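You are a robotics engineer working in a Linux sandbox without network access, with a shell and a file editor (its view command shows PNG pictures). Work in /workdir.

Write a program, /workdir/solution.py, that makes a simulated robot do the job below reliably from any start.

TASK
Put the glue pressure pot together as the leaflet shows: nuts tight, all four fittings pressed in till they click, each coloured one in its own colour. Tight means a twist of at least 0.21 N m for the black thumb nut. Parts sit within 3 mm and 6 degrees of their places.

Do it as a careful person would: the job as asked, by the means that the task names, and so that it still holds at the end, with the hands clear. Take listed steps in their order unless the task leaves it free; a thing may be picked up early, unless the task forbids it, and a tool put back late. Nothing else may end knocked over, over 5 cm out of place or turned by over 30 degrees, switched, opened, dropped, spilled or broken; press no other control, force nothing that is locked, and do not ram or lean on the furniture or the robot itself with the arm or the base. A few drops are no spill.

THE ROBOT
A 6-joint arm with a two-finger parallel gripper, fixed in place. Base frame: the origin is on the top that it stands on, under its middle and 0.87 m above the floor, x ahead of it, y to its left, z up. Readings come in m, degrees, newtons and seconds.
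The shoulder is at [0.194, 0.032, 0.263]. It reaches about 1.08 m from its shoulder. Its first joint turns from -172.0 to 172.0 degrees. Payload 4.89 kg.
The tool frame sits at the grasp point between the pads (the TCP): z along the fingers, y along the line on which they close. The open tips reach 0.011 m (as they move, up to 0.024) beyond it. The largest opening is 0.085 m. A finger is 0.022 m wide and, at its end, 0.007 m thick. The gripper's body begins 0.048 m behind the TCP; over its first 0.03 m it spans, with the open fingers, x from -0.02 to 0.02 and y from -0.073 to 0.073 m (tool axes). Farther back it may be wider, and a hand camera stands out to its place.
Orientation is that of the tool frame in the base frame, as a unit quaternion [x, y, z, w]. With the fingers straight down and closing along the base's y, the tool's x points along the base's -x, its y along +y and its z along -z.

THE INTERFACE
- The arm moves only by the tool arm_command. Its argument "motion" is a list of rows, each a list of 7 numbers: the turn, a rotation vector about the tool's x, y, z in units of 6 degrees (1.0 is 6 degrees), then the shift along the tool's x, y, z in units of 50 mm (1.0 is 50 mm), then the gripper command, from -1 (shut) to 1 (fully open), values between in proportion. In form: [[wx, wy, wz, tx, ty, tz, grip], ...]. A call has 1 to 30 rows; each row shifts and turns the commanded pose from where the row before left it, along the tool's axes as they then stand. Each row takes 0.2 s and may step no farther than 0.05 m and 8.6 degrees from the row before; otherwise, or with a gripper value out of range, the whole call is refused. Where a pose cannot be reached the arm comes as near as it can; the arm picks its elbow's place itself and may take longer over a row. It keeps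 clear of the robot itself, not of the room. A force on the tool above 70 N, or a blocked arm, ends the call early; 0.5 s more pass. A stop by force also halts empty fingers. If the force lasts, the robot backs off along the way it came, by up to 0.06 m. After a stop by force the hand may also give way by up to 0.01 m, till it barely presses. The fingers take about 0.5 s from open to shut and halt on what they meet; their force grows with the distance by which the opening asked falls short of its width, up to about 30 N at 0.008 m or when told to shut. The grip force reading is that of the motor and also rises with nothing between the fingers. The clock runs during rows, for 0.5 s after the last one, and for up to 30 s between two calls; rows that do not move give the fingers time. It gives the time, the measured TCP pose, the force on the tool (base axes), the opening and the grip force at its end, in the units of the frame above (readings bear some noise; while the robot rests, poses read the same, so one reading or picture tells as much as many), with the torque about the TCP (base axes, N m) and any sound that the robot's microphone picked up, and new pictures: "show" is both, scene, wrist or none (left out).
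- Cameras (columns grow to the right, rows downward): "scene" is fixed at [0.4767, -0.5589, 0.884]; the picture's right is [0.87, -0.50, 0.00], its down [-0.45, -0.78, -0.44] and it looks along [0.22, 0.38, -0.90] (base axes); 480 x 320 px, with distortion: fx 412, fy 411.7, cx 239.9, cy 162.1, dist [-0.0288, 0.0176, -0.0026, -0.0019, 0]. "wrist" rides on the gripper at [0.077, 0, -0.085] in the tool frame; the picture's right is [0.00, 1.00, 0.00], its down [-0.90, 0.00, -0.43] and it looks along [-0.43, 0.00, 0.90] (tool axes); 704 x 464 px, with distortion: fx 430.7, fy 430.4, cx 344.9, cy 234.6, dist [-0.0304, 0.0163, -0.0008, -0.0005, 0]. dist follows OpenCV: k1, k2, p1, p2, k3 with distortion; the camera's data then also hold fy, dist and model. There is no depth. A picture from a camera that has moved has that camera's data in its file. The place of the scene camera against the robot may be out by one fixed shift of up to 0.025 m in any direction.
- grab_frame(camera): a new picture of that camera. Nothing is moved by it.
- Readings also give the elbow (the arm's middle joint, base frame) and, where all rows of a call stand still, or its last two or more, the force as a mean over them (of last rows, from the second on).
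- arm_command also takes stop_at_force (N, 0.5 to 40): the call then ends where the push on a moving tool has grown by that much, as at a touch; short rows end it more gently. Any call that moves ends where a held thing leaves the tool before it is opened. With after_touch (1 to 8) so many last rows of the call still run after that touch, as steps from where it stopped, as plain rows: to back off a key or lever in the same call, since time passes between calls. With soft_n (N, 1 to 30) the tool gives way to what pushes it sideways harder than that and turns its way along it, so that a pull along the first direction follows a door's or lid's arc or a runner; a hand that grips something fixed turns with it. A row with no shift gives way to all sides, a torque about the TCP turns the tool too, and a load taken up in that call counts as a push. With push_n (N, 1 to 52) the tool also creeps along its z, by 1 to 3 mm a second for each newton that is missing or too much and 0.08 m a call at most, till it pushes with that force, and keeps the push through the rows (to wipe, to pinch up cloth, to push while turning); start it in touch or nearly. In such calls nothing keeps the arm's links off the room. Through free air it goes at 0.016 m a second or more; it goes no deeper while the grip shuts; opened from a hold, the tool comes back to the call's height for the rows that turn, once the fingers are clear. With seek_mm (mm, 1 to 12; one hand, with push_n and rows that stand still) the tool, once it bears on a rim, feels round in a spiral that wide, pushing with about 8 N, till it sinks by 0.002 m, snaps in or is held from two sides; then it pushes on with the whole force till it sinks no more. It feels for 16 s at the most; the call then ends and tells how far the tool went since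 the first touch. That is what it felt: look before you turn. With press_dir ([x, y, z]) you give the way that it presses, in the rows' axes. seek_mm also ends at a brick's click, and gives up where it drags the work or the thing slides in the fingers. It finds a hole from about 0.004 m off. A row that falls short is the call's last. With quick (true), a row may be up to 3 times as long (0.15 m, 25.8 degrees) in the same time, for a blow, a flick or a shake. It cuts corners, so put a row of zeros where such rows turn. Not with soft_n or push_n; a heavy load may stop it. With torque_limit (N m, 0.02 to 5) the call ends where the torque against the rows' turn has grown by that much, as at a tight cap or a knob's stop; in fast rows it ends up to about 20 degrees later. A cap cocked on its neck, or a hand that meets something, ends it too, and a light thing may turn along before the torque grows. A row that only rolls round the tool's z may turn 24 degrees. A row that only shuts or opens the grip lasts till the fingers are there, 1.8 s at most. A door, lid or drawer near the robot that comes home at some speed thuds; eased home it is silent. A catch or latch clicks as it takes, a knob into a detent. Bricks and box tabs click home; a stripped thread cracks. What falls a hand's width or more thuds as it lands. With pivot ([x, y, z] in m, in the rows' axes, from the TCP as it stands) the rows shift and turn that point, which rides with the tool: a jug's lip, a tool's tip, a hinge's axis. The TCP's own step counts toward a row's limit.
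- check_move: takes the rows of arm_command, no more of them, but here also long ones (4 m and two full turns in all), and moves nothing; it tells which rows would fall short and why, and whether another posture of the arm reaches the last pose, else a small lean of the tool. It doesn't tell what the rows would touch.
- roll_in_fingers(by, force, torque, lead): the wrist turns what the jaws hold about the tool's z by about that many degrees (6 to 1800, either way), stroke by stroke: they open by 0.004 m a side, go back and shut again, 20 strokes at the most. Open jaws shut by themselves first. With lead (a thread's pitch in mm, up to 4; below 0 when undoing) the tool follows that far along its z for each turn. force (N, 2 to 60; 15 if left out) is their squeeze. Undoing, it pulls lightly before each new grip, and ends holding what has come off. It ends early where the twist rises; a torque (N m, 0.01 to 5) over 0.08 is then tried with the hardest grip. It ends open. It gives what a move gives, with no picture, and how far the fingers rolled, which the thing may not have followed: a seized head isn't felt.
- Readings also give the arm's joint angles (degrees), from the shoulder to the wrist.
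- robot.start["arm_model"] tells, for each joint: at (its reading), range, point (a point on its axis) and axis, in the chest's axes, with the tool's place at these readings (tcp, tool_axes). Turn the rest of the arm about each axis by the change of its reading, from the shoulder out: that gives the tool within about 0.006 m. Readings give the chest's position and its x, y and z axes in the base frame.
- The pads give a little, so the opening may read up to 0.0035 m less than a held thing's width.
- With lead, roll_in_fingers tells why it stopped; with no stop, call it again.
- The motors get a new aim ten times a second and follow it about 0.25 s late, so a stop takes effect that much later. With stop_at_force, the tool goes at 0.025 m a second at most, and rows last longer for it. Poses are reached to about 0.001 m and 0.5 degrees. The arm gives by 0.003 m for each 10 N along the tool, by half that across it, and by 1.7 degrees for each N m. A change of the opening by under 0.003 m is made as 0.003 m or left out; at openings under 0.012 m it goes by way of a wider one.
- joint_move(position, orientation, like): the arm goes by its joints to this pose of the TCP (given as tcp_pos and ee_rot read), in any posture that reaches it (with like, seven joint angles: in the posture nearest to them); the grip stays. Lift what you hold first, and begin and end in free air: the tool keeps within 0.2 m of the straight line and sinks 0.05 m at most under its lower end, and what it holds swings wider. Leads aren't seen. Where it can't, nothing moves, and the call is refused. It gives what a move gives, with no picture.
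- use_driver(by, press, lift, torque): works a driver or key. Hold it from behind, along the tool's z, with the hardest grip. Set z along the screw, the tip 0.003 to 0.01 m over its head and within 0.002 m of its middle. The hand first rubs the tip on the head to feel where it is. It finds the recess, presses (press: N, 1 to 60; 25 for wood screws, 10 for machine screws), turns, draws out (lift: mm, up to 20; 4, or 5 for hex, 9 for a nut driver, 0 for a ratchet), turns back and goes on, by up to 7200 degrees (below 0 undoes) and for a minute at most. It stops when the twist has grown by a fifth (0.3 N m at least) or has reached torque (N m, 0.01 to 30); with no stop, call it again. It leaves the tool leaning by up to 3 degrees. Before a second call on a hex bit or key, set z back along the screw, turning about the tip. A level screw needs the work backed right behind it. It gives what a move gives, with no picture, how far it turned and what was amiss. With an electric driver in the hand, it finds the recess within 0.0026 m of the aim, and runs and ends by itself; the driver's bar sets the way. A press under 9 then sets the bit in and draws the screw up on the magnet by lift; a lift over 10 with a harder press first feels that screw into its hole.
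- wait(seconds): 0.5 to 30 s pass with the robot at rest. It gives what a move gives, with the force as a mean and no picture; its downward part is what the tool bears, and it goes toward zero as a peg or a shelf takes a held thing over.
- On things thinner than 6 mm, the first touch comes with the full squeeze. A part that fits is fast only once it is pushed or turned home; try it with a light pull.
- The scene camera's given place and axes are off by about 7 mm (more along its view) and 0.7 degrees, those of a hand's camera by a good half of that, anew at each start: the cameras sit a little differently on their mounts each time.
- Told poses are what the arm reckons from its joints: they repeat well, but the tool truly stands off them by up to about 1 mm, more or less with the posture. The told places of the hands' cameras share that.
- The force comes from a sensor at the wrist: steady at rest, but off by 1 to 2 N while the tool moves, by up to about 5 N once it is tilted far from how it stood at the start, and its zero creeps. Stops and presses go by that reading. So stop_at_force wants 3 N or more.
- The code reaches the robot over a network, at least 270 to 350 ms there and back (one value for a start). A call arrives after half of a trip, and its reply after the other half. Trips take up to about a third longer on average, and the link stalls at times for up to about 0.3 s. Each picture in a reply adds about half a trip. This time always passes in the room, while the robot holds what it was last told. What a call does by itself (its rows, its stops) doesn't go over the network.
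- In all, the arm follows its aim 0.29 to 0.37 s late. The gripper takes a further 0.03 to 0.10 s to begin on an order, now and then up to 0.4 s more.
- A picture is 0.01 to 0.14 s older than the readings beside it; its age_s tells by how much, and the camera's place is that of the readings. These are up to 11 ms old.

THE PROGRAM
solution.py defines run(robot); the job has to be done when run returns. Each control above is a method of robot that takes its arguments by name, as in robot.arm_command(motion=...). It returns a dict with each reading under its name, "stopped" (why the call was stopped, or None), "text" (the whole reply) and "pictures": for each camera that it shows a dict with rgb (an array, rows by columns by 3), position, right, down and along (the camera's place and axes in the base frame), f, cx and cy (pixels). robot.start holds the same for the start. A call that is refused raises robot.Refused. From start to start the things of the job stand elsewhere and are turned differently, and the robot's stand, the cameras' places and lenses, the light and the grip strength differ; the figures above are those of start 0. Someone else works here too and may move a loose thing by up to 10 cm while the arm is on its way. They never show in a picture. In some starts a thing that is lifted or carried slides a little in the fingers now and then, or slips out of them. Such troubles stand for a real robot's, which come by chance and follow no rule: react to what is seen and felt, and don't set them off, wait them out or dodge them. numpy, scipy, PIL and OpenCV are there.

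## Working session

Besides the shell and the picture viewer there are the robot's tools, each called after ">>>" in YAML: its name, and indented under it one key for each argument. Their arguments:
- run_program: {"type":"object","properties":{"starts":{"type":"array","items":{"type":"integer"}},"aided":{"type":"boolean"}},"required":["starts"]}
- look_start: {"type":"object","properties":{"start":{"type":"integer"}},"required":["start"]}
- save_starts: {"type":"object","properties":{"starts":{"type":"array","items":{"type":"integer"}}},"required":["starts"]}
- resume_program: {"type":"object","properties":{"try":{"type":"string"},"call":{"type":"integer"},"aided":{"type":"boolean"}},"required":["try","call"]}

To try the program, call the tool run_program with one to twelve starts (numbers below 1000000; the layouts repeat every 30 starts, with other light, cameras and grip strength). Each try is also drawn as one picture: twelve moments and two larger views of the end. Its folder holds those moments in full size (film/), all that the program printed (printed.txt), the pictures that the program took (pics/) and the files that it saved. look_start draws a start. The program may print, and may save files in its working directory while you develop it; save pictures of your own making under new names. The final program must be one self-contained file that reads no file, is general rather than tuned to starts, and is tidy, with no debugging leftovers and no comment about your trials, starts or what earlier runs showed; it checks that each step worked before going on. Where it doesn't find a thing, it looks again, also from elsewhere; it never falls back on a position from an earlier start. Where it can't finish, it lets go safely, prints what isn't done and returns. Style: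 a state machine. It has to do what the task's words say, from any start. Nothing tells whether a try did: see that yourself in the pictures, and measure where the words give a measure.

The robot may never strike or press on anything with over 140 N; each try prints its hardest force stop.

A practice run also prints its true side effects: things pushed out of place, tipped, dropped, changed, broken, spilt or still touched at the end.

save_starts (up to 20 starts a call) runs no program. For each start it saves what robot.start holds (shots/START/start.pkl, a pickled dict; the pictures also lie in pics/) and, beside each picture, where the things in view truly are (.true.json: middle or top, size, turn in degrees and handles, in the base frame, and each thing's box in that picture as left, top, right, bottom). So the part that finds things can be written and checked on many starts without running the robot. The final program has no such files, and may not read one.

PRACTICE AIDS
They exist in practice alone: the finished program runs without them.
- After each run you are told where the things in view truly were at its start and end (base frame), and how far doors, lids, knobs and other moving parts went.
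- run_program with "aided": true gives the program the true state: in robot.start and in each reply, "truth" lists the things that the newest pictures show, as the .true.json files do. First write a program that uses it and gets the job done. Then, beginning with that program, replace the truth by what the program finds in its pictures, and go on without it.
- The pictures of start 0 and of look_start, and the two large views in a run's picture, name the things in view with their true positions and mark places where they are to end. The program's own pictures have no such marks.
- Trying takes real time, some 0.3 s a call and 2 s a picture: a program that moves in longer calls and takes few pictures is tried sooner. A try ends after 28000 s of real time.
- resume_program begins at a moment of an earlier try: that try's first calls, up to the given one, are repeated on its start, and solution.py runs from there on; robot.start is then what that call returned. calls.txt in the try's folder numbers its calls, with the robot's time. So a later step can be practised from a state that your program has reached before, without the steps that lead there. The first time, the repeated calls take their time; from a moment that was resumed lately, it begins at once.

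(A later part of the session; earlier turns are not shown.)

```bash
cd /workdir && cat src/a_geometry.py src/b_hand.py src/c_shapes.py
```

```text
"""Puts the glue pressure pot together as its leaflet shows.

The wrist camera finds the parts by laying their outlines on its pictures. A state machine (Job) takes each
part through locate, approach, grasp, carry, seat, fasten and check, and goes back where a check fails.
"""
import itertools
import math
from collections import Counter
from dataclasses import dataclass
from enum import Enum
from functools import cached_property, lru_cache

import cv2
import numpy as np
from scipy.spatial.transform import Rotation

MM = 1e-3
DEG = math.pi / 180
UP = np.array([0.0, 0.0, 1.0])
FLIP = np.diag([-1.0, 1.0, -1.0])


# ---------------------------------------------------------------- geometry

def turn(vector):
    return cv2.Rodrigues(np.asarray(vector, float))[0]


def turn_of(rot):
    return Rotation.from_matrix(rot).as_rotvec()


def about_z(degrees):
    c, s = math.cos(degrees * DEG), math.sin(degrees * DEG)
    return np.array([[c, -s, 0], [s, c, 0], [0, 0, 1]])


def heading(degrees):
    return about_z(degrees)[:, 0]


def bearing_of(vector):
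    return math.atan2(vector[1], vector[0]) / DEG


def wrap(angle, period=360.0):
    return (angle + period / 2) % period - period / 2


def length(vector):
    return float(np.linalg.norm(vector))


def unit(vectors):
    return vectors / (np.linalg.norm(vectors, axis=-1, keepdims=True) + 1e-12)


def align(a, b):
    """The rotation vector that takes direction a to direction b."""
    axis = np.cross(a, b)
    if length(axis) < 1e-9:
        return np.zeros(3) if a @ b > 0 else math.pi * unit(np.cross(a, [1.0, 0.1, 0.0]))
    return unit(axis) * math.atan2(length(axis), a @ b)


def hand(yaw, lean=0.0):
    """Fingers down, the camera behind them as seen along yaw; lean tips them forward."""
    return about_z(yaw) @ turn([0, -lean * DEG, 0]) @ FLIP


def split(rot):
    """A tool orientation as its yaw and the rotation vector of its lean."""
    lean = align(-UP, rot[:, 2])
    return bearing_of((turn(-lean) @ rot @ FLIP)[:, 0]), lean


def slant(rot):
    """How many degrees the fingers point away from straight down."""
    return length(split(rot)[1]) / DEG


def disc(radius, step):
    """Level offsets on a square grid, out to a radius."""
    line = np.arange(-(radius // step), radius // step + 1) * step
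    grid = np.stack(np.meshgrid(line, line, [0.0]), -1).reshape(-1, 3)
    return grid[np.linalg.norm(grid, axis=1) <= radius + 1e-9]


class Pose:
    def __init__(self, pos=(0, 0, 0), rot=np.eye(3)):
        self.pos, self.rot = np.array(pos, float), rot

    def __matmul__(self, other):
        return Pose(self(other.pos), self.rot @ other.rot)

    def __call__(self, points):
        return np.asarray(points) @ self.rot.T + self.pos

    def __add__(self, shift):
        return Pose(self.pos + shift, self.rot)

    def spun(self, degrees):
        return Pose(self.pos, self.rot @ about_z(degrees))

    def turned(self, vector, about):
        rot = turn(vector)
        return Pose(about + rot @ (self.pos - about), rot @ self.rot)

    @property
    def inverse(self):
        return Pose(-self.rot.T @ self.pos, self.rot.T)

    @property
    def level(self):
        return Pose(self.pos, about_z(self.yaw))

    @property
    def axis(self):
        return self.rot[:, 2]

    @property
    def tilt(self):
        return math.acos(np.clip(self.rot[2, 2], -1, 1)) / DEG

    @property
    def yaw(self):
        return bearing_of((turn(align(self.axis, UP)) @ self.rot)[:, 0])


# ---------------------------------------------------------------- the hand's own shape

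WIDEST = 85 * MM
CAMERA = np.array([77, 0, -85]) * MM
SIGHT = np.array([-0.43, 0, 0.903])
BODY = [(-20, 20, -73, 73, -78, -48, 12), (-42, 42, -45, 45, -200, -78, 20),
        (-55, -42, -20, 20, -120, -80, 12), (42, 96, -23, 23, -112, -68, 12)]


def tip(width):
    """How far the finger tips reach beyond the TCP."""
    return float(np.interp(width / MM, [17, 30, 42, 64, 85], [24, 23.4, 22, 18, 11])) * MM


def finger_boxes(width):
    """Boxes (x, x, y, y, z, z, point spacing) in mm round the fingers, in the tool frame."""
    half, end = width / MM / 2, tip(width) / MM
    sections = ((11, 7, end - 10, end, 4), (11, 13, -20, end - 10, 7), (18, 35, -48, -20, 12))
    return [(-x, x, *sorted((side * half, side * (half + out))), back, front, pitch)
            for side in (-1, 1) for x, out, back, front, pitch in sections]


@lru_cache(None)
def hand_points(width):
    """Points all over the hand at this opening, in the tool frame."""
    shells = []
    for *limits, pitch in BODY + finger_boxes(width):
        limits = np.reshape(limits, (3, 2))
        lines = [np.linspace(low, high, max(2, round((high - low) / pitch) + 1)) for low, high in limits]
        grid = np.stack(np.meshgrid(*lines), -1).reshape(-1, 3)
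        shells.append(grid[(grid[:, :, None] == limits).any(axis=(1, 2))])
    return np.concatenate(shells) * MM


def clearance(points, tubes):
    """The least gap, up to 20 mm, between points and upright tubes (rows of x, y, bore, radius, bottom, top)."""
    middle = points[:, :2].mean(0)
    spread = np.linalg.norm(points[:, :2] - middle, axis=1).max()
    near = np.linalg.norm(tubes[:, :2] - middle, axis=1) - tubes[:, 3] < spread + 20 * MM
    x, y, bore, radius, bottom, top = tubes[near & (tubes[:, 5] > points[:, 2].min() - 20 * MM)].T
    points = points[points[:, 2] < top.max(initial=-9) + 20 * MM]
    radial = np.hypot(points[:, :1] - x, points[:, 1:2] - y)
    aside = np.maximum(radial - radius, np.where(bore > 0, bore - radial, -9))
    beyond = np.maximum(points[:, 2:] - top, bottom - points[:, 2:])
    gaps = np.hypot(aside.clip(0), beyond.clip(0)) + np.maximum(aside, beyond).clip(None, 0)
    return gaps.min(initial=20 * MM)


def headroom(points, tubes):
    """How far the points have to be raised to pass over the tubes with room to spare."""
    aside = np.hypot(points[:, :1] - tubes[:, 0], points[:, 1:2] - tubes[:, 1]) - tubes[:, 3] - 15 * MM
    return max(0.0, (tubes[:, 5] + 20 * MM - 3 * aside.clip(0) - points[:, 2:]).max())


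# ---------------------------------------------------------------- shapes of the parts

@dataclass(frozen=True)
class Tube:
    """A piece of a part, in mm, parallel to the part's axis and `out` away from it toward `at`."""
    radius: float
    bottom: float
    top: float
    colour: str = None
    bore: float = 0.0
    out: float = 0.0
    at: float = 0.0
    corners: int = 0        # a hexagon or a fluted knob, with its corners at `peak`
    peak: float = 0.0
    fillets: tuple = (0, 0)
    face: str = None        # the colour of the top, where the wall only mirrors what is near
    filler: bool = False    # takes up room, but has no edge of its own

    def rim(self, radius, shares):
        """Points at these shares of the way round, and the outward directions there."""
        spokes = lambda share: np.c_[np.sin(share * 2 * math.pi), np.cos(share * 2 * math.pi), 0 * share]
        points, outward = spokes(shares) * radius, spokes(shares)
        if self.corners and radius == self.radius:
            side, along = np.divmod(shares * 2 * self.corners, 1)
            a, b = (spokes(k / 2 / self.corners) * np.where(k % 2, radius, self.peak)[:, None] for k in (side, side + 1))
            points, outward = a + (b - a) * along[:, None], unit(np.cross(UP, b - a))
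        return heading(self.at) * self.out + points, outward


def spaced(span, pitch, least):
    count = max(least, round(span / pitch))
    return (np.arange(count) + 0.5) / count


class Shape:
    """A part's outline and coloured skin, as a camera would see them."""

    def __init__(self, *tubes):
        self.tubes = tubes
        self.table = MM * np.array([[*heading(t.at)[:2] * t.out, t.bore, t.radius, t.bottom, t.top] for t in tubes])
        self.height = self.table[:, 5].max()
        self.middle = UP * self.height / 2
        self.radius = max(t.out + max(t.radius, t.peak) for t in tubes) * MM
        self.pitch = max(1.5, self.radius / MM / 16)
        self.rims = np.concatenate([rows for tube in tubes if not tube.filler for rows in self.trace(tube)])
        self.skin = np.concatenate([self.paint(tube) for tube in tubes])
        self.hull = MM * np.concatenate([t.rim(t.radius, spaced(t.radius, 1.2, 12))[0] + UP * z
                                         for t in tubes for z in (t.bottom, t.top)])

    def trace(self, tube):
        """Rows of point, outward direction, way of the face and fillet along a tube's open rims."""
        for z, way, fillet in zip((tube.bottom, tube.top), (-1, 1), tube.fillets):
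            for radius, side in ((tube.radius, 1), (tube.bore, -1))[:2 if tube.bore else 1]:
                points, outward = tube.rim(radius, spaced(radius * 6, self.pitch, 12) if side < 0 or not tube.corners
                                           else spaced(0, 1, 48))
                points, outward = (points + UP * z) * MM, outward * side
                rows = np.c_[points, outward, np.tile([way, fillet * MM], (len(points), 1))]
                yield rows[~self.contains(points + 0.2 * MM * (outward - way * UP))]

    def paint(self, tube):
        """Rows of point, outward direction and colour number on a tube's faces and wall."""
        rows, pitch = [], 2.5 * self.pitch
        for z, way, colour in ((tube.bottom, -1, tube.colour), (tube.top, 1, tube.face or tube.colour)):
            for share in spaced(tube.radius - tube.bore, pitch, 1) if colour else ():
                radius = tube.bore + (tube.radius - tube.bore) * share
                points = tube.rim(radius, spaced(radius * 6, pitch, 6))[0] + UP * z
                rows += [[*p * MM, 0, 0, way, COLOURS.index(colour)] for p in points]
        for share in spaced(tube.top - tube.bottom, pitch, 1) if tube.colour and not tube.face == tube.colour else ():
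            points, out = tube.rim(tube.radius, spaced(tube.radius * 6, pitch, 8))
            points += UP * (tube.bottom + (tube.top - tube.bottom) * share)
            rows += [[*p * MM, *o, COLOURS.index(tube.colour)] for p, o in zip(points, out)]
        return np.array(rows).reshape(-1, 7)

    def contains(self, points):
        x, y, bore, radius, bottom, top = self.table.T
        radial, z = np.hypot(points[:, :1] - x, points[:, 1:2] - y), points[:, 2:]
        return ((radial >= bore) & (radial < radius) & (z > bottom) & (z < top)).any(axis=1)

    def hides(self, points, eye):
        """Which of the points lie behind the shape, seen from the eye (both in its own frame)."""
        x, y, bore, radius, bottom, top = self.table.T
        ray = unit(eye - points) + 1e-9
        dx, dy, flat = points[:, :1] - x, points[:, 1:2] - y, (ray[:, :2] ** 2).sum(1, keepdims=True)
        middle = -(dx * ray[:, :1] + dy * ray[:, 1:2]) / flat
        miss = dx ** 2 + dy ** 2 - middle ** 2 * flat
        outer, inner = (np.sqrt(np.maximum(r ** 2 - miss, 0) / flat) for r in (radius - 0.1 * MM, bore + 0.1 * MM))
        ends = np.stack([bottom + 0.1 * MM - points[:, 2:], top - 0.1 * MM - points[:, 2:]]) / ray[:, 2:]
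        enter = np.maximum(np.maximum(ends.min(0), middle - outer), 0)
        leave = np.minimum(ends.max(0), middle + outer)
        return ((enter < leave) & ((enter < middle - inner) | (leave > middle + inner))).any(axis=1)

    def outline(self, eye):
        """Rows of point and direction along the edges that show."""
        rims = self.rims[~self.hides(self.rims[:, :3], eye)]
        points, outward, facing, fillet = rims[:, :3], rims[:, 3:6], rims[:, 6:7] * UP, rims[:, 7:]
        along, sight = np.cross(UP, outward), eye - points
        grazed = unit(np.cross(along, sight))
        grazed *= np.sign((grazed * (outward + facing)).sum(1, keepdims=True))
        shows = (fillet[:, 0] == 0) | ((sight * outward).sum(1) * (sight * facing).sum(1) < 0)
        walls = []
        for tube in self.tubes:
            to_eye = eye / MM - heading(tube.at) * tube.out
            if tube.filler or length(to_eye[:2]) < tube.radius:
                continue
            grazing = 90 - bearing_of(to_eye) + np.array([-1, 1]) * math.acos(tube.radius / length(to_eye[:2])) / DEG
            shares = np.round(grazing / 360 * tube.corners) / tube.corners if tube.corners else grazing / 360
            feet = tube.rim(tube.radius, np.arange(6) / 6 if tube.corners == 6 else shares % 1)[0]
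            low, high = tube.bottom + tube.fillets[0], tube.top - tube.fillets[1]
            walls += [[x * MM, y * MM, (low + (high - low) * share) * MM, 0, 0, 1]
                      for x, y, _ in feet for share in spaced(high - low, 1.5 * self.pitch, 1)]
        walls = np.reshape(walls, (-1, 6))
        return np.r_[np.c_[points + fillet * (grazed - outward - facing), along][shows], walls[~self.hides(walls[:, :3], eye)]]

    def surface(self, eye):
        rows = self.skin[(unit(eye - self.skin[:, :3]) * self.skin[:, 3:6]).sum(1) > 0.25]
        return rows[~self.hides(rows[:, :3], eye)]


STUDS = (90, 210, 330)
STUD_CIRCLE = 76
PORTS = {'red': 30, 'blue': 150, 'dark': 270}
PORT_CIRCLE = 40
LABEL = 270
NEEDLE = 225
THREAD = 1.25
LEAFLET_HEIGHT = 0.27


def lugs(radius, bottom, top, **more):
    return [tube for at in STUDS for tube in (
        Tube(radius, bottom, top, out=STUD_CIRCLE, at=at, **more),
        Tube(7, bottom, top, out=63, at=at, filler=True),
        *(Tube(8, bottom, top, out=out, at=at + side * swing, filler=True)
          for side in (-1, 1) for out, swing in ((63, 9), (73, 9.8))))]


COLOURS = ('red', 'blue', 'yellow', 'teal', 'steel', 'dark', 'mesh')
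STEM = Tube(4.75, 0, 13, 'yellow', fillets=(1.5, 0))
HOLDER = Shape(Tube(16, -3, 11, bore=6))


@dataclass(frozen=True, eq=False)
class Kind:
    """A sort of part: what it looks like, how it can lie and where it is held. Lengths are in mm."""
    name: str
    shape: Shape
    colour: str             # it is spotted by a patch of this colour,
    patch: tuple            # at this place on it
    size: float             # and of this radius
    sure: float             # the rating from which on a picture is taken to show it
    period: float = 0       # the degrees after which it looks the same again; 0 if it is round
    rests: tuple = (0,)     # the tilts at which it can lie still
    width: float = 0        # it is held where it is this wide,
    hold: float = 0         # at this height
    aside: float = 0        # and this far from its axis,
    reach: float = 0        # with the finger tips this far beyond
    holder: Shape = None    # what it stands in at first

    def span(self, grip):
        """How far it keeps the pads apart, held at this pose in the tool frame: across, or end to end."""
        return self.shape.height if abs(grip.axis[1]) > 0.7 else self.width * MM

    def spread(self, grip):
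        """The opening to come down over it with."""
        return min(self.span(grip) + 14 * MM, WIDEST)

    def loosened(self, grip):
        """The opening to let go of it with."""
        return min(self.span(grip) + 8 * MM, WIDEST)


POT = Kind('pot', Shape(
    Tube(69.8, 0, 6, 'teal'), Tube(54.5, 6, 14, filler=True), Tube(54.5, 14, 110, 'teal', bore=50.1),
    Tube(23.1, 14, 20, 'steel', bore=18.9), Tube(63.9, 99, 105, 'teal', bore=54.4), *lugs(12.3, 99, 105, colour='teal'),
    *(Tube(3.9, 105, 136.4, face='steel', out=STUD_CIRCLE, at=at) for at in STUDS)),
    'teal', (0, 0, 90), 50, sure=0.25, period=120)
STRAINER = Kind('strainer', Shape(Tube(17.1, 0, 66, 'mesh'), Tube(18, 66, 76, 'yellow', bore=8.8)),
                'yellow', (0, 0, 73), 18, sure=0.35, rests=(0, 90, 180), width=35, hold=68, reach=7)
GASKET = Kind('gasket', Shape(Tube(63.5, 0, 8, 'red', bore=55.2)),
              'red', (0, 0, 6), 63, sure=0.25, rests=(0, 15, 30), width=8.3, hold=4, aside=59.3, reach=2)
LID = Kind('lid', Shape(
    Tube(63.8, 0, 8), Tube(13, 8, 30, bore=5.2), *lugs(12.4, 0, 8, bore=4.75, face='steel'),
    *(Tube(10.9, 8, 14, colour, bore=5.2, out=PORT_CIRCLE, at=at) for colour, at in PORTS.items())),
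    'blue', (*heading(PORTS['blue'])[:2] * PORT_CIRCLE, 14), 11, sure=0.25, period=360, width=26, hold=22, reach=8)
WASHER = Kind('washer', Shape(Tube(11, 0, 8, 'steel', bore=4.4, face='steel')),
              'steel', (0, 0, 6), 11, sure=0.45, rests=(0, 90), width=22, hold=4.5, reach=2.5)
NUT = Kind('thumb nut', Shape(
    Tube(8.3, 0, 6, 'dark', bore=4.05), Tube(13.85, 6, 17, 'dark', bore=4.05, corners=12, peak=14.9)),
    'dark', (0, 0, 12), 14, sure=0.38, period=30, rests=(0, 44, 90, 180), width=29, hold=11.5, reach=6)
RISER = Kind('riser pipe', Shape(
    Tube(4.85, 0, 71.2), Tube(10.4, 71.2, 89.2, 'yellow', corners=6, peak=12), Tube(3.9, 89.2, 107, 'yellow', fillets=(0, 1.5))),
    'yellow', (0, 0, 85), 12, sure=0.3, period=60, rests=(0, 86), width=21, hold=80, reach=4,
    holder=Shape(Tube(16, 0, 30, bore=6)))
REGULATOR = Kind('blue regulator', Shape(
    STEM, Tube(11.9, 13, 35.4), Tube(12.5, 35.4, 59, 'blue', corners=12, peak=13.1, fillets=(1.8, 2))),
    'blue', (0, 0, 50), 13, sure=0.3, period=30, rests=(0, 88, 180), width=26, hold=47, reach=9, holder=HOLDER)
GAUGE = Kind('black gauge', Shape(
    STEM, Tube(8, 13, 23.6, 'yellow', corners=6, peak=9.2), Tube(19.9, 23.6, 42.7, 'dark', fillets=(1.2, 1.2)),
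    Tube(18.1, 42.7, 43, face='steel')),
    'steel', (0, 0, 40), 18, sure=0.42, rests=(0, 57, 90, 180), width=40, hold=33, reach=8, holder=HOLDER)
VALVE = Kind('red valve', Shape(
    STEM, Tube(8.66, 13, 22.8, 'yellow', corners=6, peak=10), Tube(8.85, 22.8, 47, 'red', fillets=(0, 2.5))),
    'red', (0, 0, 36), 10, sure=0.28, period=60, rests=(0, 91, 180), width=18, hold=35, reach=9, holder=HOLDER)
```

```bash
cd /workdir && cat src/d_vision.py
```

```text
# ---------------------------------------------------------------- seeing

def ramp(value, low, high):
    return np.clip((value - low) / (high - low), 0, 1)


class View:
    """A picture without its distortion, with the camera's place and what the fingers cover."""

    def __init__(self, picture, mount=Pose(), tool=None, width=None):
        self.lens = np.array([[picture['f'], 0, picture['cx']], [0, picture['fy'], picture['cy']], [0, 0, 1]])
        self.rows, self.columns = picture['rgb'].shape[:2]
        maps = cv2.initUndistortRectifyMap(self.lens, np.array(picture['dist'], float), None, self.lens,
                                           (self.columns, self.rows), cv2.CV_32FC1)
        self.rgb = cv2.remap(picture['rgb'], *maps, cv2.INTER_CUBIC, borderMode=cv2.BORDER_REPLICATE)
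        axes = np.array([picture[name] for name in ('right', 'down', 'along')]).T
        self.told = Pose(picture['position'], Rotation.from_matrix(axes).as_matrix())
        self.camera = self.told @ mount
        self.tool, self.width = tool, width

    @property
    def smooth(self):
        return cv2.GaussianBlur(self.rgb.astype(np.float32), (0, 0), 0.7)

    @cached_property
    def shade(self):
        return np.sqrt(self.smooth + 8)

    @cached_property
    def edges(self):
        """For eight directions, how surely an edge runs across each pixel (0 to 1)."""
        dx, dy = (cv2.Sobel(self.shade, -1, *order, scale=1 / 8) for order in ((1, 0), (0, 1)))
        across = [np.linalg.norm(dx * math.cos(a) + dy * math.sin(a), axis=2) for a in np.arange(8) * math.pi / 8]
        sharp = [np.maximum(across[k] - across[k - 4] - 0.02, 0) for k in range(8)]
        return np.array([cv2.GaussianBlur(s / (s + 0.12), (0, 0), 0.8) for s in sharp], np.float16)

    @cached_property
    def tint(self):
        """The logarithms of red and of blue against green."""
        logs = np.log(self.smooth + 6)
        return logs[..., ::2] - logs[..., 1:2]

    @cached_property
    def colours(self):
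        """How well each pixel fits each of the COLOURS (0 to 1)."""
        warm, cool, light = self.tint[..., 0], self.tint[..., 1], self.smooth.max(axis=2)
        light = light / np.percentile(light, 65)
        red, blue, yellow = ramp(warm + cool / 2, 0.2, 0.38), ramp(cool, 0.08, 0.2), ramp(-cool, 0.55, 0.75)
        grey = ramp(np.hypot(warm - 0.05, cool + 0.06), 0.3, 0.17)
        return np.array([red, blue, yellow * (1 - red), ramp(-warm, 0.04, 0.14) * ramp(cool, -0.17, -0.08) * (1 - blue),
                         grey * ramp(light, 0.25, 0.45),
                         np.maximum(ramp(light, 0.48, 0.33), grey * ramp(light, 0.9, 0.68)) * (1 - red) * (1 - blue),
                         ramp(light, 0.9, 0.65) * (1 - red) * (1 - blue)], np.float16)

    @cached_property
    def covered(self):
        """The depth from which on the fingers cover each pixel."""
        depth = np.full((self.rows, self.columns), np.inf, np.float32)
        if self.tool is not None:
            for box in finger_boxes(self.width):
                limits = np.reshape(box[:6], (3, 2)) + [-0.7, 0.7]
                corners = self.tool(np.stack(np.meshgrid(*limits), -1).reshape(-1, 3) * MM)
                mask = np.zeros(depth.shape, np.uint8)
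                cv2.fillConvexPoly(mask, cv2.convexHull(self.project(corners)[0].round().astype(np.int32)), 1)
                v, u = np.nonzero(mask)
                rays = np.c_[u, v, np.ones(len(u))] @ (self.tool.rot.T @ self.camera.rot @ np.linalg.inv(self.lens)).T
                near = ((limits.T[:, None] * MM - self.tool.inverse(self.camera.pos)) / (rays + 1e-9)).min(0).max(1)
                depth[v, u] = np.minimum(depth[v, u], near)
        return depth

    def project(self, points):
        local = (points - self.camera.pos) @ (self.camera.rot @ self.lens.T)
        depth = np.maximum(local[..., 2], 1e-3)
        return local[..., :2] / depth[..., None], depth

    def pixels(self, points):
        """The row and column of each point, and whether it shows in the picture."""
        uv, depth = self.project(points)
        u, v = np.moveaxis(uv + 0.5, -1, 0).astype(int)
        inside = (u > 3) & (u < self.columns - 4) & (v > 3) & (v < self.rows - 4)
        u, v = u * inside, v * inside
        return v, u, inside & (depth < self.covered[v, u])

    def normals(self, points, directions):
        along = unit(self.project(points + directions * 0.2 * MM)[0] - self.project(points)[0])
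        return np.c_[along[:, 1], -along[:, 0]]

    def unhidden(self, points, others):
        free = np.ones(len(points), bool)
        for shape, pose in others:
            free &= ~shape.hides(pose.inverse(points), pose.inverse(self.camera.pos))
        return free

    def outline(self, shape, pose, others=()):
        rows = shape.outline(pose.inverse(self.camera.pos))
        rows = rows[self.unhidden(pose(rows[:, :3]), others)]
        points = pose(rows[:, :3])
        return points, self.normals(points, rows[:, 3:] @ pose.rot.T)

    def rate(self, shape, pose, shifts=np.zeros((1, 3)), others=(), most=400, coloured=True):
        """How well the picture shows the shape at a pose, moved by each of the shifts (0 to 1)."""
        points, normals = self.outline(shape, pose, others)
        skin = shape.surface(pose.inverse(self.camera.pos))
        skin = skin[self.unhidden(pose(skin[:, :3]), others)]
        slants = np.round(np.arctan2(normals[:, 1], normals[:, 0]) / math.pi * 8).astype(int) % 8
        score = np.ones(len(shifts))
        cues = (self.edges, slants, points), (self.colours, skin[:, 6].astype(int), pose(skin[:, :3]))
        for maps, layers, spots in cues[:1 + coloured]:
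            chosen = np.random.default_rng(0).permutation(len(spots))[:most]
            v, u, shows = self.pixels(spots[chosen] + shifts[:, None])
            score *= (maps[layers[chosen], v, u] * shows).sum(1, dtype=np.float32) / np.maximum(shows.sum(1), 0.6 * len(chosen) + 1)
        return score

    def credit(self, kind, pose, others=()):
        """The rating of a part at a pose, less for what carries on all round it in the same colour."""
        ring = disc(1, 0.125)
        ring = ring[np.linalg.norm(ring, axis=1) > 0.87] @ self.camera.rot.T * 1.75 * kind.size * MM
        v, u, shows = self.pixels(pose(np.array(kind.patch) * MM) + ring)
        halo = (self.colours[COLOURS.index(kind.colour)][v, u] * shows).sum(dtype=float) / max(shows.sum(), 1)
        return float(self.rate(kind.shape, pose, others=others)[0]) * (1 - halo)

    def match(self, shape, pose, window, others=()):
        """Outline points, how far off the picture's edge is at each (px), its weight, and px per m of movement."""
        points, normals = self.outline(shape, pose, others)
        shows = self.pixels(points)[2]
        points, normals = points[shows], normals[shows]
        if not len(points):
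            return points, np.zeros(0), np.zeros(0), points
        uv, depth = self.project(points)
        steps = np.arange(-window - 1, window + 1.1, 0.5)
        line = (uv[:, None] + normals[:, None] * steps[:, None]).astype(np.float32)
        profile = cv2.remap(self.shade, line, None, cv2.INTER_CUBIC, borderMode=cv2.BORDER_REPLICATE)
        slope = np.linalg.norm(profile[:, 2:] - profile[:, :-2], axis=2)
        left, middle, right = slope[:, :-2], slope[:, 1:-1], slope[:, 2:]
        strength = middle ** 2 / (middle ** 2 + 0.2) * (middle >= left) * (middle > right)
        best = np.arange(len(uv)), np.argmax(strength * np.exp(-0.7 * (steps[2:-2] / window) ** 2), axis=1)
        offset = steps[2:-2][best[1]] + 0.25 * ((left - right) / np.minimum(left - 2 * middle + right, -1e-6))[best].clip(-1, 1)
        gain = np.c_[normals, -(normals * uv).sum(1)] @ self.lens @ self.camera.rot.T / depth[:, None]
        return points, offset, strength[best], gain

    def support(self, shape, pose, others=()):
        """For each point of the outline that shows, how surely an edge lies on it (0 to 1)."""
        _, offset, weight, _ = self.match(shape, pose, 3, others)
        return np.r_[weight * np.exp(-(offset / 1.2) ** 2), 0]


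def spots(view, kind, centre, reach, count):
    """Rays toward the likeliest patches of a part's colour that are within reach of a place."""
    shrink = max(1.0, kind.size * MM * view.lens[0, 0] / view.project(centre)[1] / 3)
    colour = np.float32(view.colours[COLOURS.index(kind.colour)] * np.isinf(view.covered))
    colour = cv2.resize(colour, None, fx=1 / shrink, fy=1 / shrink, interpolation=cv2.INTER_AREA)
    stands_out = np.subtract(*(cv2.GaussianBlur(colour, (0, 0), blur, borderType=cv2.BORDER_CONSTANT) for blur in (2.2, 6)))
    v, u = np.nonzero((stands_out == cv2.dilate(stands_out, np.ones((5, 5)))) & (stands_out > 0.012))
    rays = unit(np.c_[(u + 0.5) * shrink, (v + 0.5) * shrink, np.ones(len(u))] @ np.linalg.inv(view.lens).T) @ view.camera.rot.T
    near = (np.linalg.norm(np.cross(rays, centre - view.camera.pos), axis=1) < reach) & (rays[:, 2] < -0.3)
    return rays[near][np.argsort(-stands_out[v, u][near])[:count]]


def attitudes(kind, tilts):
    """Orientations to try for a part that rests with any of these tilts."""
    step = min(15, 0.35 / kind.shape.radius)
    return [about_z(yaw) @ turn([0, tilt * DEG, 0]) for tilt in tilts
            for yaw in (np.arange(0, 360, step) if tilt % 180 else np.arange(0, kind.period or 1, min(step, kind.period / 4 or 1)))]


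def settle(view, shape, pose, across, along, others=(), most=150, coloured=True):
    """The best-rated pose within a distance across the line of sight and another along it, with its rating."""
    sight = pose(shape.middle) - view.camera.pos
    pixel = length(sight) / view.lens[0, 0]
    deeper = length(sight) * 3 * pixel / shape.radius
    depths = np.arange(-(along // deeper), along // deeper + 1) * deeper
    shifts = disc(across, max(1.5 * pixel, across / 16)) @ turn(align(UP, -unit(sight))).T
    shifts = (shifts + depths[:, None, None] * unit(sight)).reshape(-1, 3)
    scores = view.rate(shape, pose, shifts, others, most, coloured)
    return scores.max(), pose + shifts[scores.argmax()]


def find(view, kind, place, reach, spread=12 * MM, tilts=(0,), others=(), count=5):
    """(rating, pose) for parts of a kind that rest within reach of a place and about at its height, best first."""
    shape, patch, found = kind.shape, np.array(kind.patch) * MM, []
    for ray in spots(view, kind, place + UP * patch[2] * (max(tilts) == 0), reach + kind.size * MM, count):
        trials = []
        for rot in attitudes(kind, tilts):
            height = place[2] + ((patch - shape.hull) @ rot[2]).max()
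            pose = Pose(view.camera.pos + ray * (height - view.camera.pos[2]) / ray[2] - rot @ patch, rot)
            trials.append(settle(view, shape, pose, 0.8 * kind.size * MM, spread, others, 80))
        for _, pose in sorted(trials, key=lambda trial: -trial[0])[:4]:
            pose = settle(view, shape, pose, kind.size * MM / 8, 10 * MM, others)[1]
            lean = 0.01 if pose.tilt % 180 < 1 else 6
            pose = fit([view], shape, pose, (3, 3, 1.5, lean, lean, 6), others)
            found.append((view.credit(kind, pose, others), pose))
    return distinct(kind, found)


def distinct(kind, found):
    """Of these (rating, pose), the best one at each place, best first."""
    kept = []
    for rating, pose in sorted(found, key=lambda entry: -entry[0]):
        if all(length((pose(kind.shape.middle) - other(kind.shape.middle))[:2]) > 1.5 * kind.shape.radius for _, other in kept):
            kept.append((rating, pose))
    return kept


def triangulate(views, kind, pose, others=()):
    """(rating, pose) for a part that one of the views has shown, going by all views that it lies in."""
    shape = kind.shape
    views = [view for view in views if view.pixels(pose(shape.hull))[2].mean() > 0.7
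             and view.unhidden(pose(shape.hull), others).mean() > 0.5]
    if not views:
        return 0.0, pose
    sight = unit(pose(shape.middle) - max(views, key=lambda view: view.rate(shape, pose)[0]).camera.pos)
    shifts = (disc(2 * MM, MM)[:, None] + np.arange(-16, 16.1, 1)[:, None] * sight * MM).reshape(-1, 3)
    pose += shifts[sum(view.rate(shape, pose, shifts, others, 150) for view in views).argmax()]
    lean = 0.01 if min(pose.tilt, 180 - pose.tilt) < 1 else 6
    pose = fit(views, shape, pose, (3, 3, 3, lean, lean, 6), others, windows=(3, 2, 2, 1.5, 1.5))
    return np.mean([view.credit(kind, pose, others) for view in views]), pose


def needle_yaw(view, pose):
    """The yaw of an upright gauge, told by its red needle."""
    lines = list(itertools.product(range(360), np.arange(-1.5, 1.6, 0.25)))
    points = np.array([np.c_[4:13, [aside] * 9, [43] * 9] @ about_z(angle).T for angle, aside in lines]) * MM
    redness = cv2.remap(view.tint, view.project(pose.pos + points)[0].astype(np.float32), None, cv2.INTER_LINEAR)[..., 0]
    return lines[redness.mean(axis=1).argmax()][0] - NEEDLE


def in_hand(view, kind, expected):
    """The pose of a held part, which may have slid, tipped or spun between the pads, and how well it shows."""
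    shape, tool, trials = kind.shape, view.tool, []
    pads = tool(UP * (tip(view.width) - 6 * MM))
    slides = np.stack(np.meshgrid(np.arange(-14, 14.1, 0.5), 0, np.arange(-4, 16, 0.5)), -1).reshape(-1, 3)
    droops = np.arange(-6, 10, 1.5) * np.sign(tool.inverse(expected.pos)[1]) if kind is GASKET else [0]
    spins = np.arange(-2, 3) * kind.period / 5 if 0 < kind.period < 100 else [0]
    for angle in np.arange(-18, 19, 2 if shape.radius > 0.03 else 3):
        poses = [expected.turned(tool.rot @ [droop * DEG, angle * DEG, 0], pads).spun(spin)
                 for droop in droops for spin in spins]
        scores = np.array([view.rate(shape, pose, slides @ tool.rot.T * MM, most=120, coloured=False) for pose in poses])
        scores *= 1 - 0.008 * np.linalg.norm(slides, axis=1)
        which, slide = np.unravel_index(scores.argmax(), scores.shape)
        trials.append(poses[which] + tool.rot @ slides[slide] * MM)
    rated = []
    for pose in trials + [expected]:
        slack = (1.5, 0.5, 1.5, 3 if kind is GASKET else 1, 2, 3)
        pose = fit([view], shape, pose, slack, axes=tool.rot, expected=expected, windows=(5, 4, 3, 2, 2))
        support = view.support(shape, pose)
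        moved = length(pose(shape.middle) - expected(shape.middle)) / MM + length(align(pose.axis, expected.axis)) / DEG
        rated.append(((support - 0.25).sum() * (1 - 0.06 * math.log(1 + moved / 2)), support.mean(), pose))
    return max(rated, key=lambda entry: entry[0])[1:]


def equations(views, shape, pose, centre, window, others):
    """Weighted edge offsets, and how they change with the part's pose and with the camera's mount."""
    rows = []
    for view in views:
        points, offset, weight, gain = view.match(shape, pose, window, others)
        weight = np.sqrt(weight / (1 + (offset / (0.35 * window)) ** 2) ** 2)
        mount = -np.c_[gain @ view.camera.rot, np.cross(points - view.camera.pos, gain) @ view.camera.rot]
        rows.append(np.c_[offset, gain, np.cross(points - centre, gain), mount] * weight[:, None])
    rows = np.concatenate(rows)
    return rows[:, 0], rows[:, 1:7], rows[:, 7:]


def fit(views, shape, pose, slack, others=(), axes=np.eye(3), expected=None, windows=(4, 3, 2, 2, 1.5, 1.5)):
    """The pose that lays the outline on the pictures' edges; slack is its usual error (mm, degrees) along the axes."""
    scale = np.kron(np.eye(2), axes) * (np.array(slack) * np.repeat([MM, DEG], 3))
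    expected = expected or pose
    for window in windows:
        centre = pose(shape.middle)
        moved = np.linalg.solve(scale, np.r_[centre - expected(shape.middle), align(expected.axis, pose.axis)])
        pull = 4 / (1 + (moved / 3) ** 2)
        offset, change, _ = equations(views, shape, pose, centre, window, others)
        change = change @ scale
        step = scale @ np.linalg.solve(change.T @ change + np.diag(pull), change.T @ offset - pull * moved)
        pose = pose.turned(step[3:], centre) + step[:3]
    return pose


def calibrate(views, shape, pose, mount, windows):
    """The camera's true place on the hand, and the pose of a level part that all the views show."""
    for window in windows:
        for view in views:
            view.camera = view.told @ mount
        offset, change, remount = equations(views, shape, pose, pose.pos, window, ())
        step = np.linalg.lstsq(np.c_[change[:, [0, 1, 2, 5]], remount], offset, rcond=None)[0]
        pose = pose.turned(UP * step[3], pose.pos) + step[:3]
        mount = mount @ Pose(step[4:7], turn(step[7:]))
    return mount, pose
```

```bash
cd /workdir && cat src/e_arm.py src/f_bench.py
```

```text
# ---------------------------------------------------------------- moving

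class Setback(Exception):
    """Something did not go as planned; the step has to be taken up again."""


class Kinematics:
    """Tells which poses the arm reaches, and with which joint angles (radians)."""
    MARGIN = np.array([3, 3, 10, 5, 3, 8]) * DEG

    def __init__(self, start):
        model = start['arm_model']
        self.used = np.any(model['axis'], axis=1)
        self.zero, self.limits = np.radians(model['at'])[self.used], np.radians(model['range'])[self.used]
        self.points = np.array(model['point'])[self.used] + start['chest position']
        self.axes = unit(np.array(model['axis'], float)[self.used])
        self.tool = Pose(np.add(model['tcp'], start['chest position']),
                         Rotation.from_matrix(np.transpose(model['tool_axes'])).as_matrix())

    def bearing(self, place):
        return bearing_of(place - self.points[0])

    def forward(self, joints):
        link, points, axes = Pose(), [], []
        for point, axis, angle in zip(self.points, self.axes, joints - self.zero):
            points.append(link(point))
            axes.append(link.rot @ axis)
            link = link @ Pose().turned(axis * angle, point)
        return link @ self.tool, np.array(points), np.array(axes)

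    def spine(self, joints):
        """Points along the middle of the forearm and the wrist."""
        _, points, axes = self.forward(joints)
        bend = points[4] + axes[4] * (axes[4] @ (points[5] - points[4]))
        chain = [*points[2:5], bend, points[5]]
        return np.concatenate([np.linspace(a, b, 7) for a, b in zip(chain, chain[1:])])

    def solve(self, goal):
        """The joint angles for a pose, with the elbow up, or None if it is out of reach."""
        swing = (self.bearing(goal.pos) - self.bearing(self.tool.pos)) * DEG
        roll = swing - (split(goal.rot)[0] - split(self.tool.rot)[0]) * DEG
        joints = np.r_[self.zero[0] + swing, np.array([40, 95, 140]) * DEG, self.zero[4], self.zero[5] + roll]
        for _ in range(20):
            tool, points, axes = self.forward(joints)
            error = np.r_[goal.pos - tool.pos, 0.3 * cv2.Rodrigues(goal.rot @ tool.rot.T)[0].ravel()]
            if length(error) < 0.3 * MM:
                joints[5] = wrap(joints[5], 2 * math.pi)
                inside = (joints > self.limits[:, 0] + self.MARGIN) & (joints < self.limits[:, 1] - self.MARGIN)
                return joints if inside.all() else None
            change = np.r_[np.cross(axes, tool.pos - points).T, 0.3 * axes.T]
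            step = np.linalg.solve(change.T @ change + 1e-5 * np.eye(6), change.T @ error)
            joints += step * min(1.0, 0.4 / np.abs(step).max())
            joints[2] = max(joints[2], self.limits[2, 0])
        return None


def between(start, goal, pace=0.04):
    """The poses of a straight move, one to a row."""
    swing = turn_of(goal.rot @ start.rot.T)
    count = max(1, math.ceil(length(goal.pos - start.pos) / pace), math.ceil(length(swing) / (7.6 * DEG)))
    return [Pose(start.pos + (goal.pos - start.pos) * share, turn(swing * share) @ start.rot)
            for share in np.arange(1, count + 1) / count]


class Arm:
    def __init__(self, robot):
        self.robot, self.kinematics, self.mount = robot, Kinematics(robot.start), Pose()
        self.opening, self.holding, self.clicked = WIDEST, 0.0, False
        self.read(robot.start)

    def read(self, reply):
        """Take in a reply, and notice if what the fingers held is gone."""
        self.reply, self.width = reply, reply['gripper_width']
        self.tool = Pose(reply['tcp_pos'], Rotation.from_quat(reply['ee_rot']).as_matrix())
        self.joints = np.radians(reply['joint angles'])[self.kinematics.used]
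        self.clicked |= any(line.startswith('heard') and ('snap' in line or 'click' in line)
                            for line in reply['text'].splitlines())
        if self.holding and (self.width < self.holding / 2 or 'left the tool' in (reply['stopped'] or '')):
            self.holding = 0.0
            raise Setback('the part slipped out of the fingers')
        return reply

    def follow(self, poses, show='none', **options):
        """Pass through poses, one to a row. Tells whether something stopped the arm."""
        for first in range(0, len(poses), 30):
            chain = [self.tool] + poses[first:first + 30]
            steps = [a.inverse @ b for a, b in zip(chain, chain[1:])]
            rows = [np.r_[turn_of(step.rot) / DEG / 6, step.pos / 0.05, 2 * self.opening / WIDEST - 1].tolist() for step in steps]
            self.read(self.robot.arm_command(motion=rows, show=show if first + 30 >= len(poses) else 'none', **options))
            if self.reply['stopped'] or length(self.tool.pos - chain[-1].pos) > 25 * MM:
                return bool(self.reply['stopped'])
        return False

    def arrive(self, poses, look):
        """Pass through poses and make sure of the last; gives the camera's view from there if asked."""
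        for way in (poses, poses[-1:]):
            stopped = self.follow(way + way[-1:] * (3 if look else 1), 'wrist' if look else 'none')
            short = length(self.tool.pos - way[-1].pos)
            if stopped or short > 25 * MM:
                break
            if short < 5 * MM:
                return View(self.reply['pictures']['wrist'], self.mount, self.tool, self.width) if look else None
        raise Setback('the arm did not get where it was going')

    def glide(self, goal, look=False):
        return self.arrive(between(self.tool, goal, 0.02), look)

    def travel(self, goal, points, tubes, look=False):
        """Go up, across and down to a pose, as low as the points on the tool can pass over the tubes."""
        (yaw, lean), (goal_yaw, goal_lean) = split(self.tool.rot), split(goal.rot)
        joints = self.kinematics.solve(goal)
        if joints is None:
            raise Setback('a pose is out of reach')
        unwound = ((joints - self.joints) @ [1, 0, 0, 0, 0, -1]) / DEG
        swing = unwound + wrap(goal_yaw - yaw - unwound)
        count = math.ceil(max(length(goal.pos - self.tool.pos) / 0.03, math.hypot(swing, length(goal_lean - lean) / DEG) / 7, 1))
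        way = [Pose(self.tool.pos + (goal.pos - self.tool.pos) * share,
                    turn(lean + (goal_lean - lean) * share) @ hand(yaw + swing * share))
               for share in np.linspace(0, 1, count + 1)]
        levels = np.array([pose.pos[2] + headroom(pose(points), tubes) for pose in way])
        levels = np.minimum(np.maximum.accumulate(levels), np.maximum.accumulate(levels[::-1])[::-1])
        way = [pose + UP * (level - pose.pos[2]) for pose, level in zip(way, levels)]
        across = [pose for a, b in zip(way, way[1:]) for pose in between(a, b)]
        return self.arrive(between(self.tool, way[0], 0.025) + way[:1] + across + way[-1:] + between(way[-1], goal, 0.025), look)

    def feel(self, goal, force, pace=3 * MM):
        """Move up or down to a pose until the push grows by this force. Tells whether it did."""
        start = goal + UP * (self.tool.pos[2] - goal.pos[2])
        return self.follow([start] + between(start, goal, pace), stop_at_force=force)

    def grip(self, opening):
        self.opening = opening
        self.follow([self.tool] * 2)

    def let_go(self, opening):
        self.holding = 0.0
        self.grip(opening)

    def seek(self, way):
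        """Feel round for the hole or the stud that the held part has just missed."""
        self.follow([self.tool] * 3, push_n=8, seek_mm=4, press_dir=(way @ self.tool.rot).tolist())

    def screw(self, degrees, pose):
        """Turn a held nut down about its own axis in one stroke, under a light push."""
        local = self.tool.inverse @ pose
        rows = [[*(-local.axis * 8 / 6).tolist(), 0, 0, 0, -1]] * round(degrees / 8)
        self.read(self.robot.arm_command(motion=rows, show='none', pivot=local.pos.tolist(), push_n=5,
                                         press_dir=(-local.axis).tolist(), soft_n=2, torque_limit=0.15))

    def roll(self, degrees, torque):
        """Run a nut down stroke by stroke. Gives the degrees rolled, and whether the twist reached the torque."""
        reply = self.read(self.robot.roll_in_fingers(by=degrees, force=20, torque=torque, lead=THREAD))
        self.opening = self.width
        return abs(reply['fingers rolled']), 'torque asked for' in (reply['stopped'] or '')


# ---------------------------------------------------------------- what stands on the bench

@dataclass(eq=False)
class Part:
    kind: Kind
    pose: Pose

    @property
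    def middle(self):
        return self.pose(self.kind.shape.middle)

    @property
    def foot(self):
        """The point under its middle, on what it rests on."""
        return np.r_[self.middle[:2], self.pose(self.kind.shape.hull)[:, 2].min()]


def towers(shape, pose):
    """Upright tubes, reaching down without end, that enclose a shape."""
    if pose.tilt > 10:
        middle, hull = pose(shape.middle), pose(shape.hull)
        return [[*middle[:2], 0, np.linalg.norm((hull - middle)[:, :2], axis=1).max(), -9, hull[:, 2].max()]]
    tops = pose(shape.table[:, [0, 1, 5]])
    return np.c_[tops[:, :2], shape.table[:, 2:4], np.full(len(tops), -9), tops[:, 2]]


class Bench:
    def __init__(self, floor):
        self.floor = floor                  # the level of the boards
        self.pot = None
        self.fitted = []                    # parts, posed in the pot's frame
        self.loose = []
        self.homes = []                     # the loose parts as they first stood
        self.leaflet = np.zeros((0, 6))

    @property
    def assembly(self):
        return [Part(POT, self.pot)] + [Part(part.kind, self.pot @ part.pose) for part in self.fitted] if self.pot else []

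    def things(self, but=None):
        """(shape, pose) of all that is known, but for one part."""
        return ([(part.kind.shape, part.pose) for part in self.assembly + self.loose if part is not but]
                + [(home.kind.holder, home.pose) for home in self.homes if home.kind.holder])

    def around(self, place, reach=0.12, but=None):
        return [(shape, pose) for shape, pose in self.things(but) if length((pose.pos - place)[:2]) < reach + shape.radius]

    def tubes(self, floor=None, but=None):
        """All that the hand has to keep clear of."""
        ground = [[0, 0, 0, 9, -9, self.floor if floor is None else floor]]
        return np.concatenate([ground, self.leaflet, *(towers(*thing) for thing in self.things(but))])

    def note(self, kind, pose):
        """Enter a loose part, in place of any of its kind that was known there."""
        part = Part(kind, pose)
        self.loose = [other for other in self.loose
                      if other.kind is not kind or length(other.middle - part.middle) > 1.5 * kind.shape.radius] + [part]
        return part

    def has_fitted(self, part):
        return any(other.kind is part.kind and length(other.middle - part.middle) < 14 * MM for other in self.assembly)

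    def take_stock(self, views, kind, count):
        """Enter the parts of a kind that the views agree on best."""
        self.loose = [part for part in self.loose if part.kind is not kind]
        place, others = np.r_[self.pot.pos[:2], self.floor], self.things()
        leads = [pose for view in views for rating, pose in find(view, kind, place, 0.6, count=count + 3)
                 if rating > 0.6 * kind.sure and all(length((pose.pos - at.pos)[:2]) > shape.radius for shape, at in others)]
        agreed = distinct(kind, [triangulate(views, kind, pose, others) for pose in leads])
        return len([self.note(kind, pose) for rating, pose in agreed[:count] if rating > 0.6 * kind.sure])

    def map_leaflet(self, views, paper):
        """Fence off the largest patch of the bench that has the tint of paper in every view of it."""
        line = np.arange(-0.7, 0.7, 0.02)
        cells = self.pot.pos + np.stack(np.meshgrid(line, line, [0.0]), -1)[:, :, 0]
        seen, pale = np.zeros(cells.shape[:2], bool), np.ones(cells.shape[:2], bool)
        for view in views:
            v, u, shows = view.pixels(cells)
            share = cv2.blur((np.linalg.norm(view.tint - paper, axis=2) < 0.13).astype(np.float32), (15, 15))
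            seen, pale = seen | shows, pale & ((share[v, u] > 0.3) | ~shows)
        count, labels, sizes, _ = cv2.connectedComponentsWithStats((seen & pale).astype(np.uint8), connectivity=4)
        if count > 1 and sizes[1:, 4].max() > 80:
            patch = (labels == 1 + sizes[1:, 4].argmax()).astype(np.uint8)
            depth = cv2.distanceTransform(cv2.morphologyEx(patch, cv2.MORPH_CLOSE, np.ones((3, 3))), cv2.DIST_L2, 3) * 0.02
            self.leaflet = np.array([[*cell[:2], 0, 0.015, -9, cell[2] + min(LEAFLET_HEIGHT, 3 * inside)]
                                     for cell, inside in zip(cells[depth > 0], depth[depth > 0])])


# ---------------------------------------------------------------- choosing how to hold a part

STEEPEST = 62
LINK_RADIUS = 55 * MM


@dataclass(frozen=True)
class Berth:
    """A place to bring a part to. Lengths are in mm."""
    pose: Pose
    entry: float = 0    # how far above it the part has to be in line
    drop: float = 0     # from how far above it the part may be let go
    lying: bool = False # on its side, its top toward the pose's yaw
    final: bool = False


def cramp(gap):
    """What a narrow gap costs, as against degrees of lean."""
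    return math.inf if gap < 1.0 * MM else max(0.0, 6 - gap / MM) ** 2


def grasps(part):
    """Tool poses that hold a part between the pads, with the finger tips just off what it rests on."""
    kind, pose = part.kind, part.pose
    if 8 < pose.tilt < 172:
        yaws = bearing_of(pose.axis) + np.arange(0, 360, 90 if abs(pose.tilt - 90) < 6 and kind is not RISER else 180)
    else:
        pitch = kind.period if 0 < kind.period < 100 else 15
        yaws = pose.yaw + np.arange(pitch / 2, 360, pitch)
    lowest = part.foot[2] + 1.5 * MM
    for yaw, lean, side in itertools.product(yaws, range(-60, 49, 4), {kind.aside, -kind.aside}):
        rot = hand(yaw, lean)
        span = kind.span(Pose(rot=rot.T @ pose.rot))
        place, end = part.middle if span == kind.shape.height else pose(UP * kind.hold * MM), tip(span)
        tool = Pose(place + rot @ [0, side * MM, kind.reach * MM - end], rot)
        sunk = lowest - tool([[-11 * MM, 0, end], [11 * MM, 0, end]])[:, 2].min()
        if sunk > 0 and lean:
            tool += rot[:, 0] * np.clip(sunk / rot[2, 0], -7 * MM, 7 * MM)
            sunk -= 7 * MM * abs(rot[2, 0])
        yield tool + UP * max(sunk, 0)


def placings(kind, grip, berth):
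    """(cost, pose) for the ways to turn a part, held as grip tells, at a berth."""
    rot = hand(0) @ grip.rot
    rot = turn(align(rot[:, 2], unit(rot[:, 2] * [1, 1, 0]) if berth.lying else UP)) @ rot
    yaw = bearing_of(rot[:, 2]) if berth.lying else Pose(rot=rot).yaw
    for spin in range(0, 360, 360 if kind is LID else 15):
        turned = about_z(berth.pose.yaw + spin - yaw) @ rot
        askew = berth.final and spin % (360 if kind is GAUGE else kind.period or 15) > 0
        yield (0.4 * abs(wrap(spin)) if berth.lying else 40 * askew,
               Pose(berth.pose.pos - Part(kind, Pose(rot=turned)).foot, turned))


class Planner:
    def __init__(self, bench, kinematics):
        self.bench, self.kinematics = bench, kinematics

    def posture(self, tool):
        """The joint angles for a pose, or None if the arm does not get there or would touch something."""
        within = length((tool(UP * -0.2) - self.kinematics.points[0])[:2]) < 1.0
        joints = self.kinematics.solve(tool) if within else None
        padded = self.bench.tubes() * [1, 1, 0, 1, 1, 1] + [0, 0, 0, LINK_RADIUS, 0, LINK_RADIUS]
        return joints if joints is not None and clearance(self.kinematics.spine(joints), padded) > 0 else None

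    def placing(self, kind, grip, berths, tool, but=None, steady=0.02):
        """(cost, berth, pose of the part) for the best way to bring it to one of the berths, or None."""
        options, best = [], (math.inf,)
        for berth in berths:
            for cost, pose in placings(kind, grip, berth):
                goal = pose @ grip.inverse
                lean = slant(goal.rot)
                if lean > (12 if berth.final and kind is NUT else STEEPEST):
                    break
                cost += lean + steady * length(turn_of(goal.rot @ tool.rot.T)) / DEG + 30 * length(goal.pos - tool.pos)
                options.append((cost, berth, pose, goal))
        tubes = self.bench.tubes(but=but) if options else None
        for cost, berth, pose, goal in sorted(options, key=lambda option: option[0]):
            if cost >= best[0]:
                break
            cost += cramp(clearance((goal + UP * berth.drop * MM)(hand_points(kind.loosened(grip))), tubes))
            if cost < best[0] and not berth.final:
                cost += cramp(clearance((pose + UP * (berth.entry + 6 * bool(berth.entry)) * MM)(kind.shape.hull), tubes[1:]))
            joints = self.posture(goal) if cost < best[0] else None
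            if joints is not None and not (berth.final and kind is NUT and joints[5] > self.kinematics.limits[5, 1] - 255 * DEG):
                best = cost, berth, pose
        return best if best[0] < math.inf else None

    def grasp(self, part, berths, shunned):
        """The best tool pose to take a part with so that it can be brought to one of the berths, or None."""
        kind, best = part.kind, (math.inf, None)
        outward, tubes = self.kinematics.bearing(part.middle), self.bench.tubes(part.foot[2] - 6 * MM, part)
        options = [(slant(tool.rot) + 0.04 * abs(wrap(split(tool.rot)[0] - outward))
                    + 15 * abs(tool.rot[:, 1] @ part.pose.axis)
                    + 60 * sum(abs(tool.rot[:, 1] @ line) > 0.9 for line in shunned), tool) for tool in grasps(part)]
        for cost, tool in sorted(options, key=lambda option: option[0]):
            if cost >= best[0]:
                break
            grip = tool.inverse @ part.pose
            points = hand_points(kind.spread(grip))
            cost += cramp(min(clearance(tool(points), tubes), clearance(grip.inverse(points), kind.shape.table)))
            if cost < best[0] and self.posture(tool) is not None:
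                placing = self.placing(kind, grip, berths, tool, part)
                if placing and cost + placing[0] / 2 < best[0]:
                    best = cost + placing[0] / 2, tool
        return best[1]

    def viewpoint(self, target, yaw, distance, lean, points):
        """A free pose from which the camera sees the target, as near as can be to the one asked for."""
        outward, tubes = self.kinematics.bearing(target), self.bench.tubes()
        for farther, outward_lean, swing in itertools.product((1, 1.25, 1.6), (0, 10, 20, 30, 40, -10), (0, 20, -20, 40, -40)):
            rot = turn(heading(outward - 90) * outward_lean * DEG) @ hand(outward + yaw + swing, lean)
            tool = Pose(target - rot @ (SIGHT * distance * farther + CAMERA), rot)
            if clearance(tool(points), tubes) > 15 * MM and self.posture(tool) is not None:
                return tool
        raise Setback('there is no free place to look from')
```

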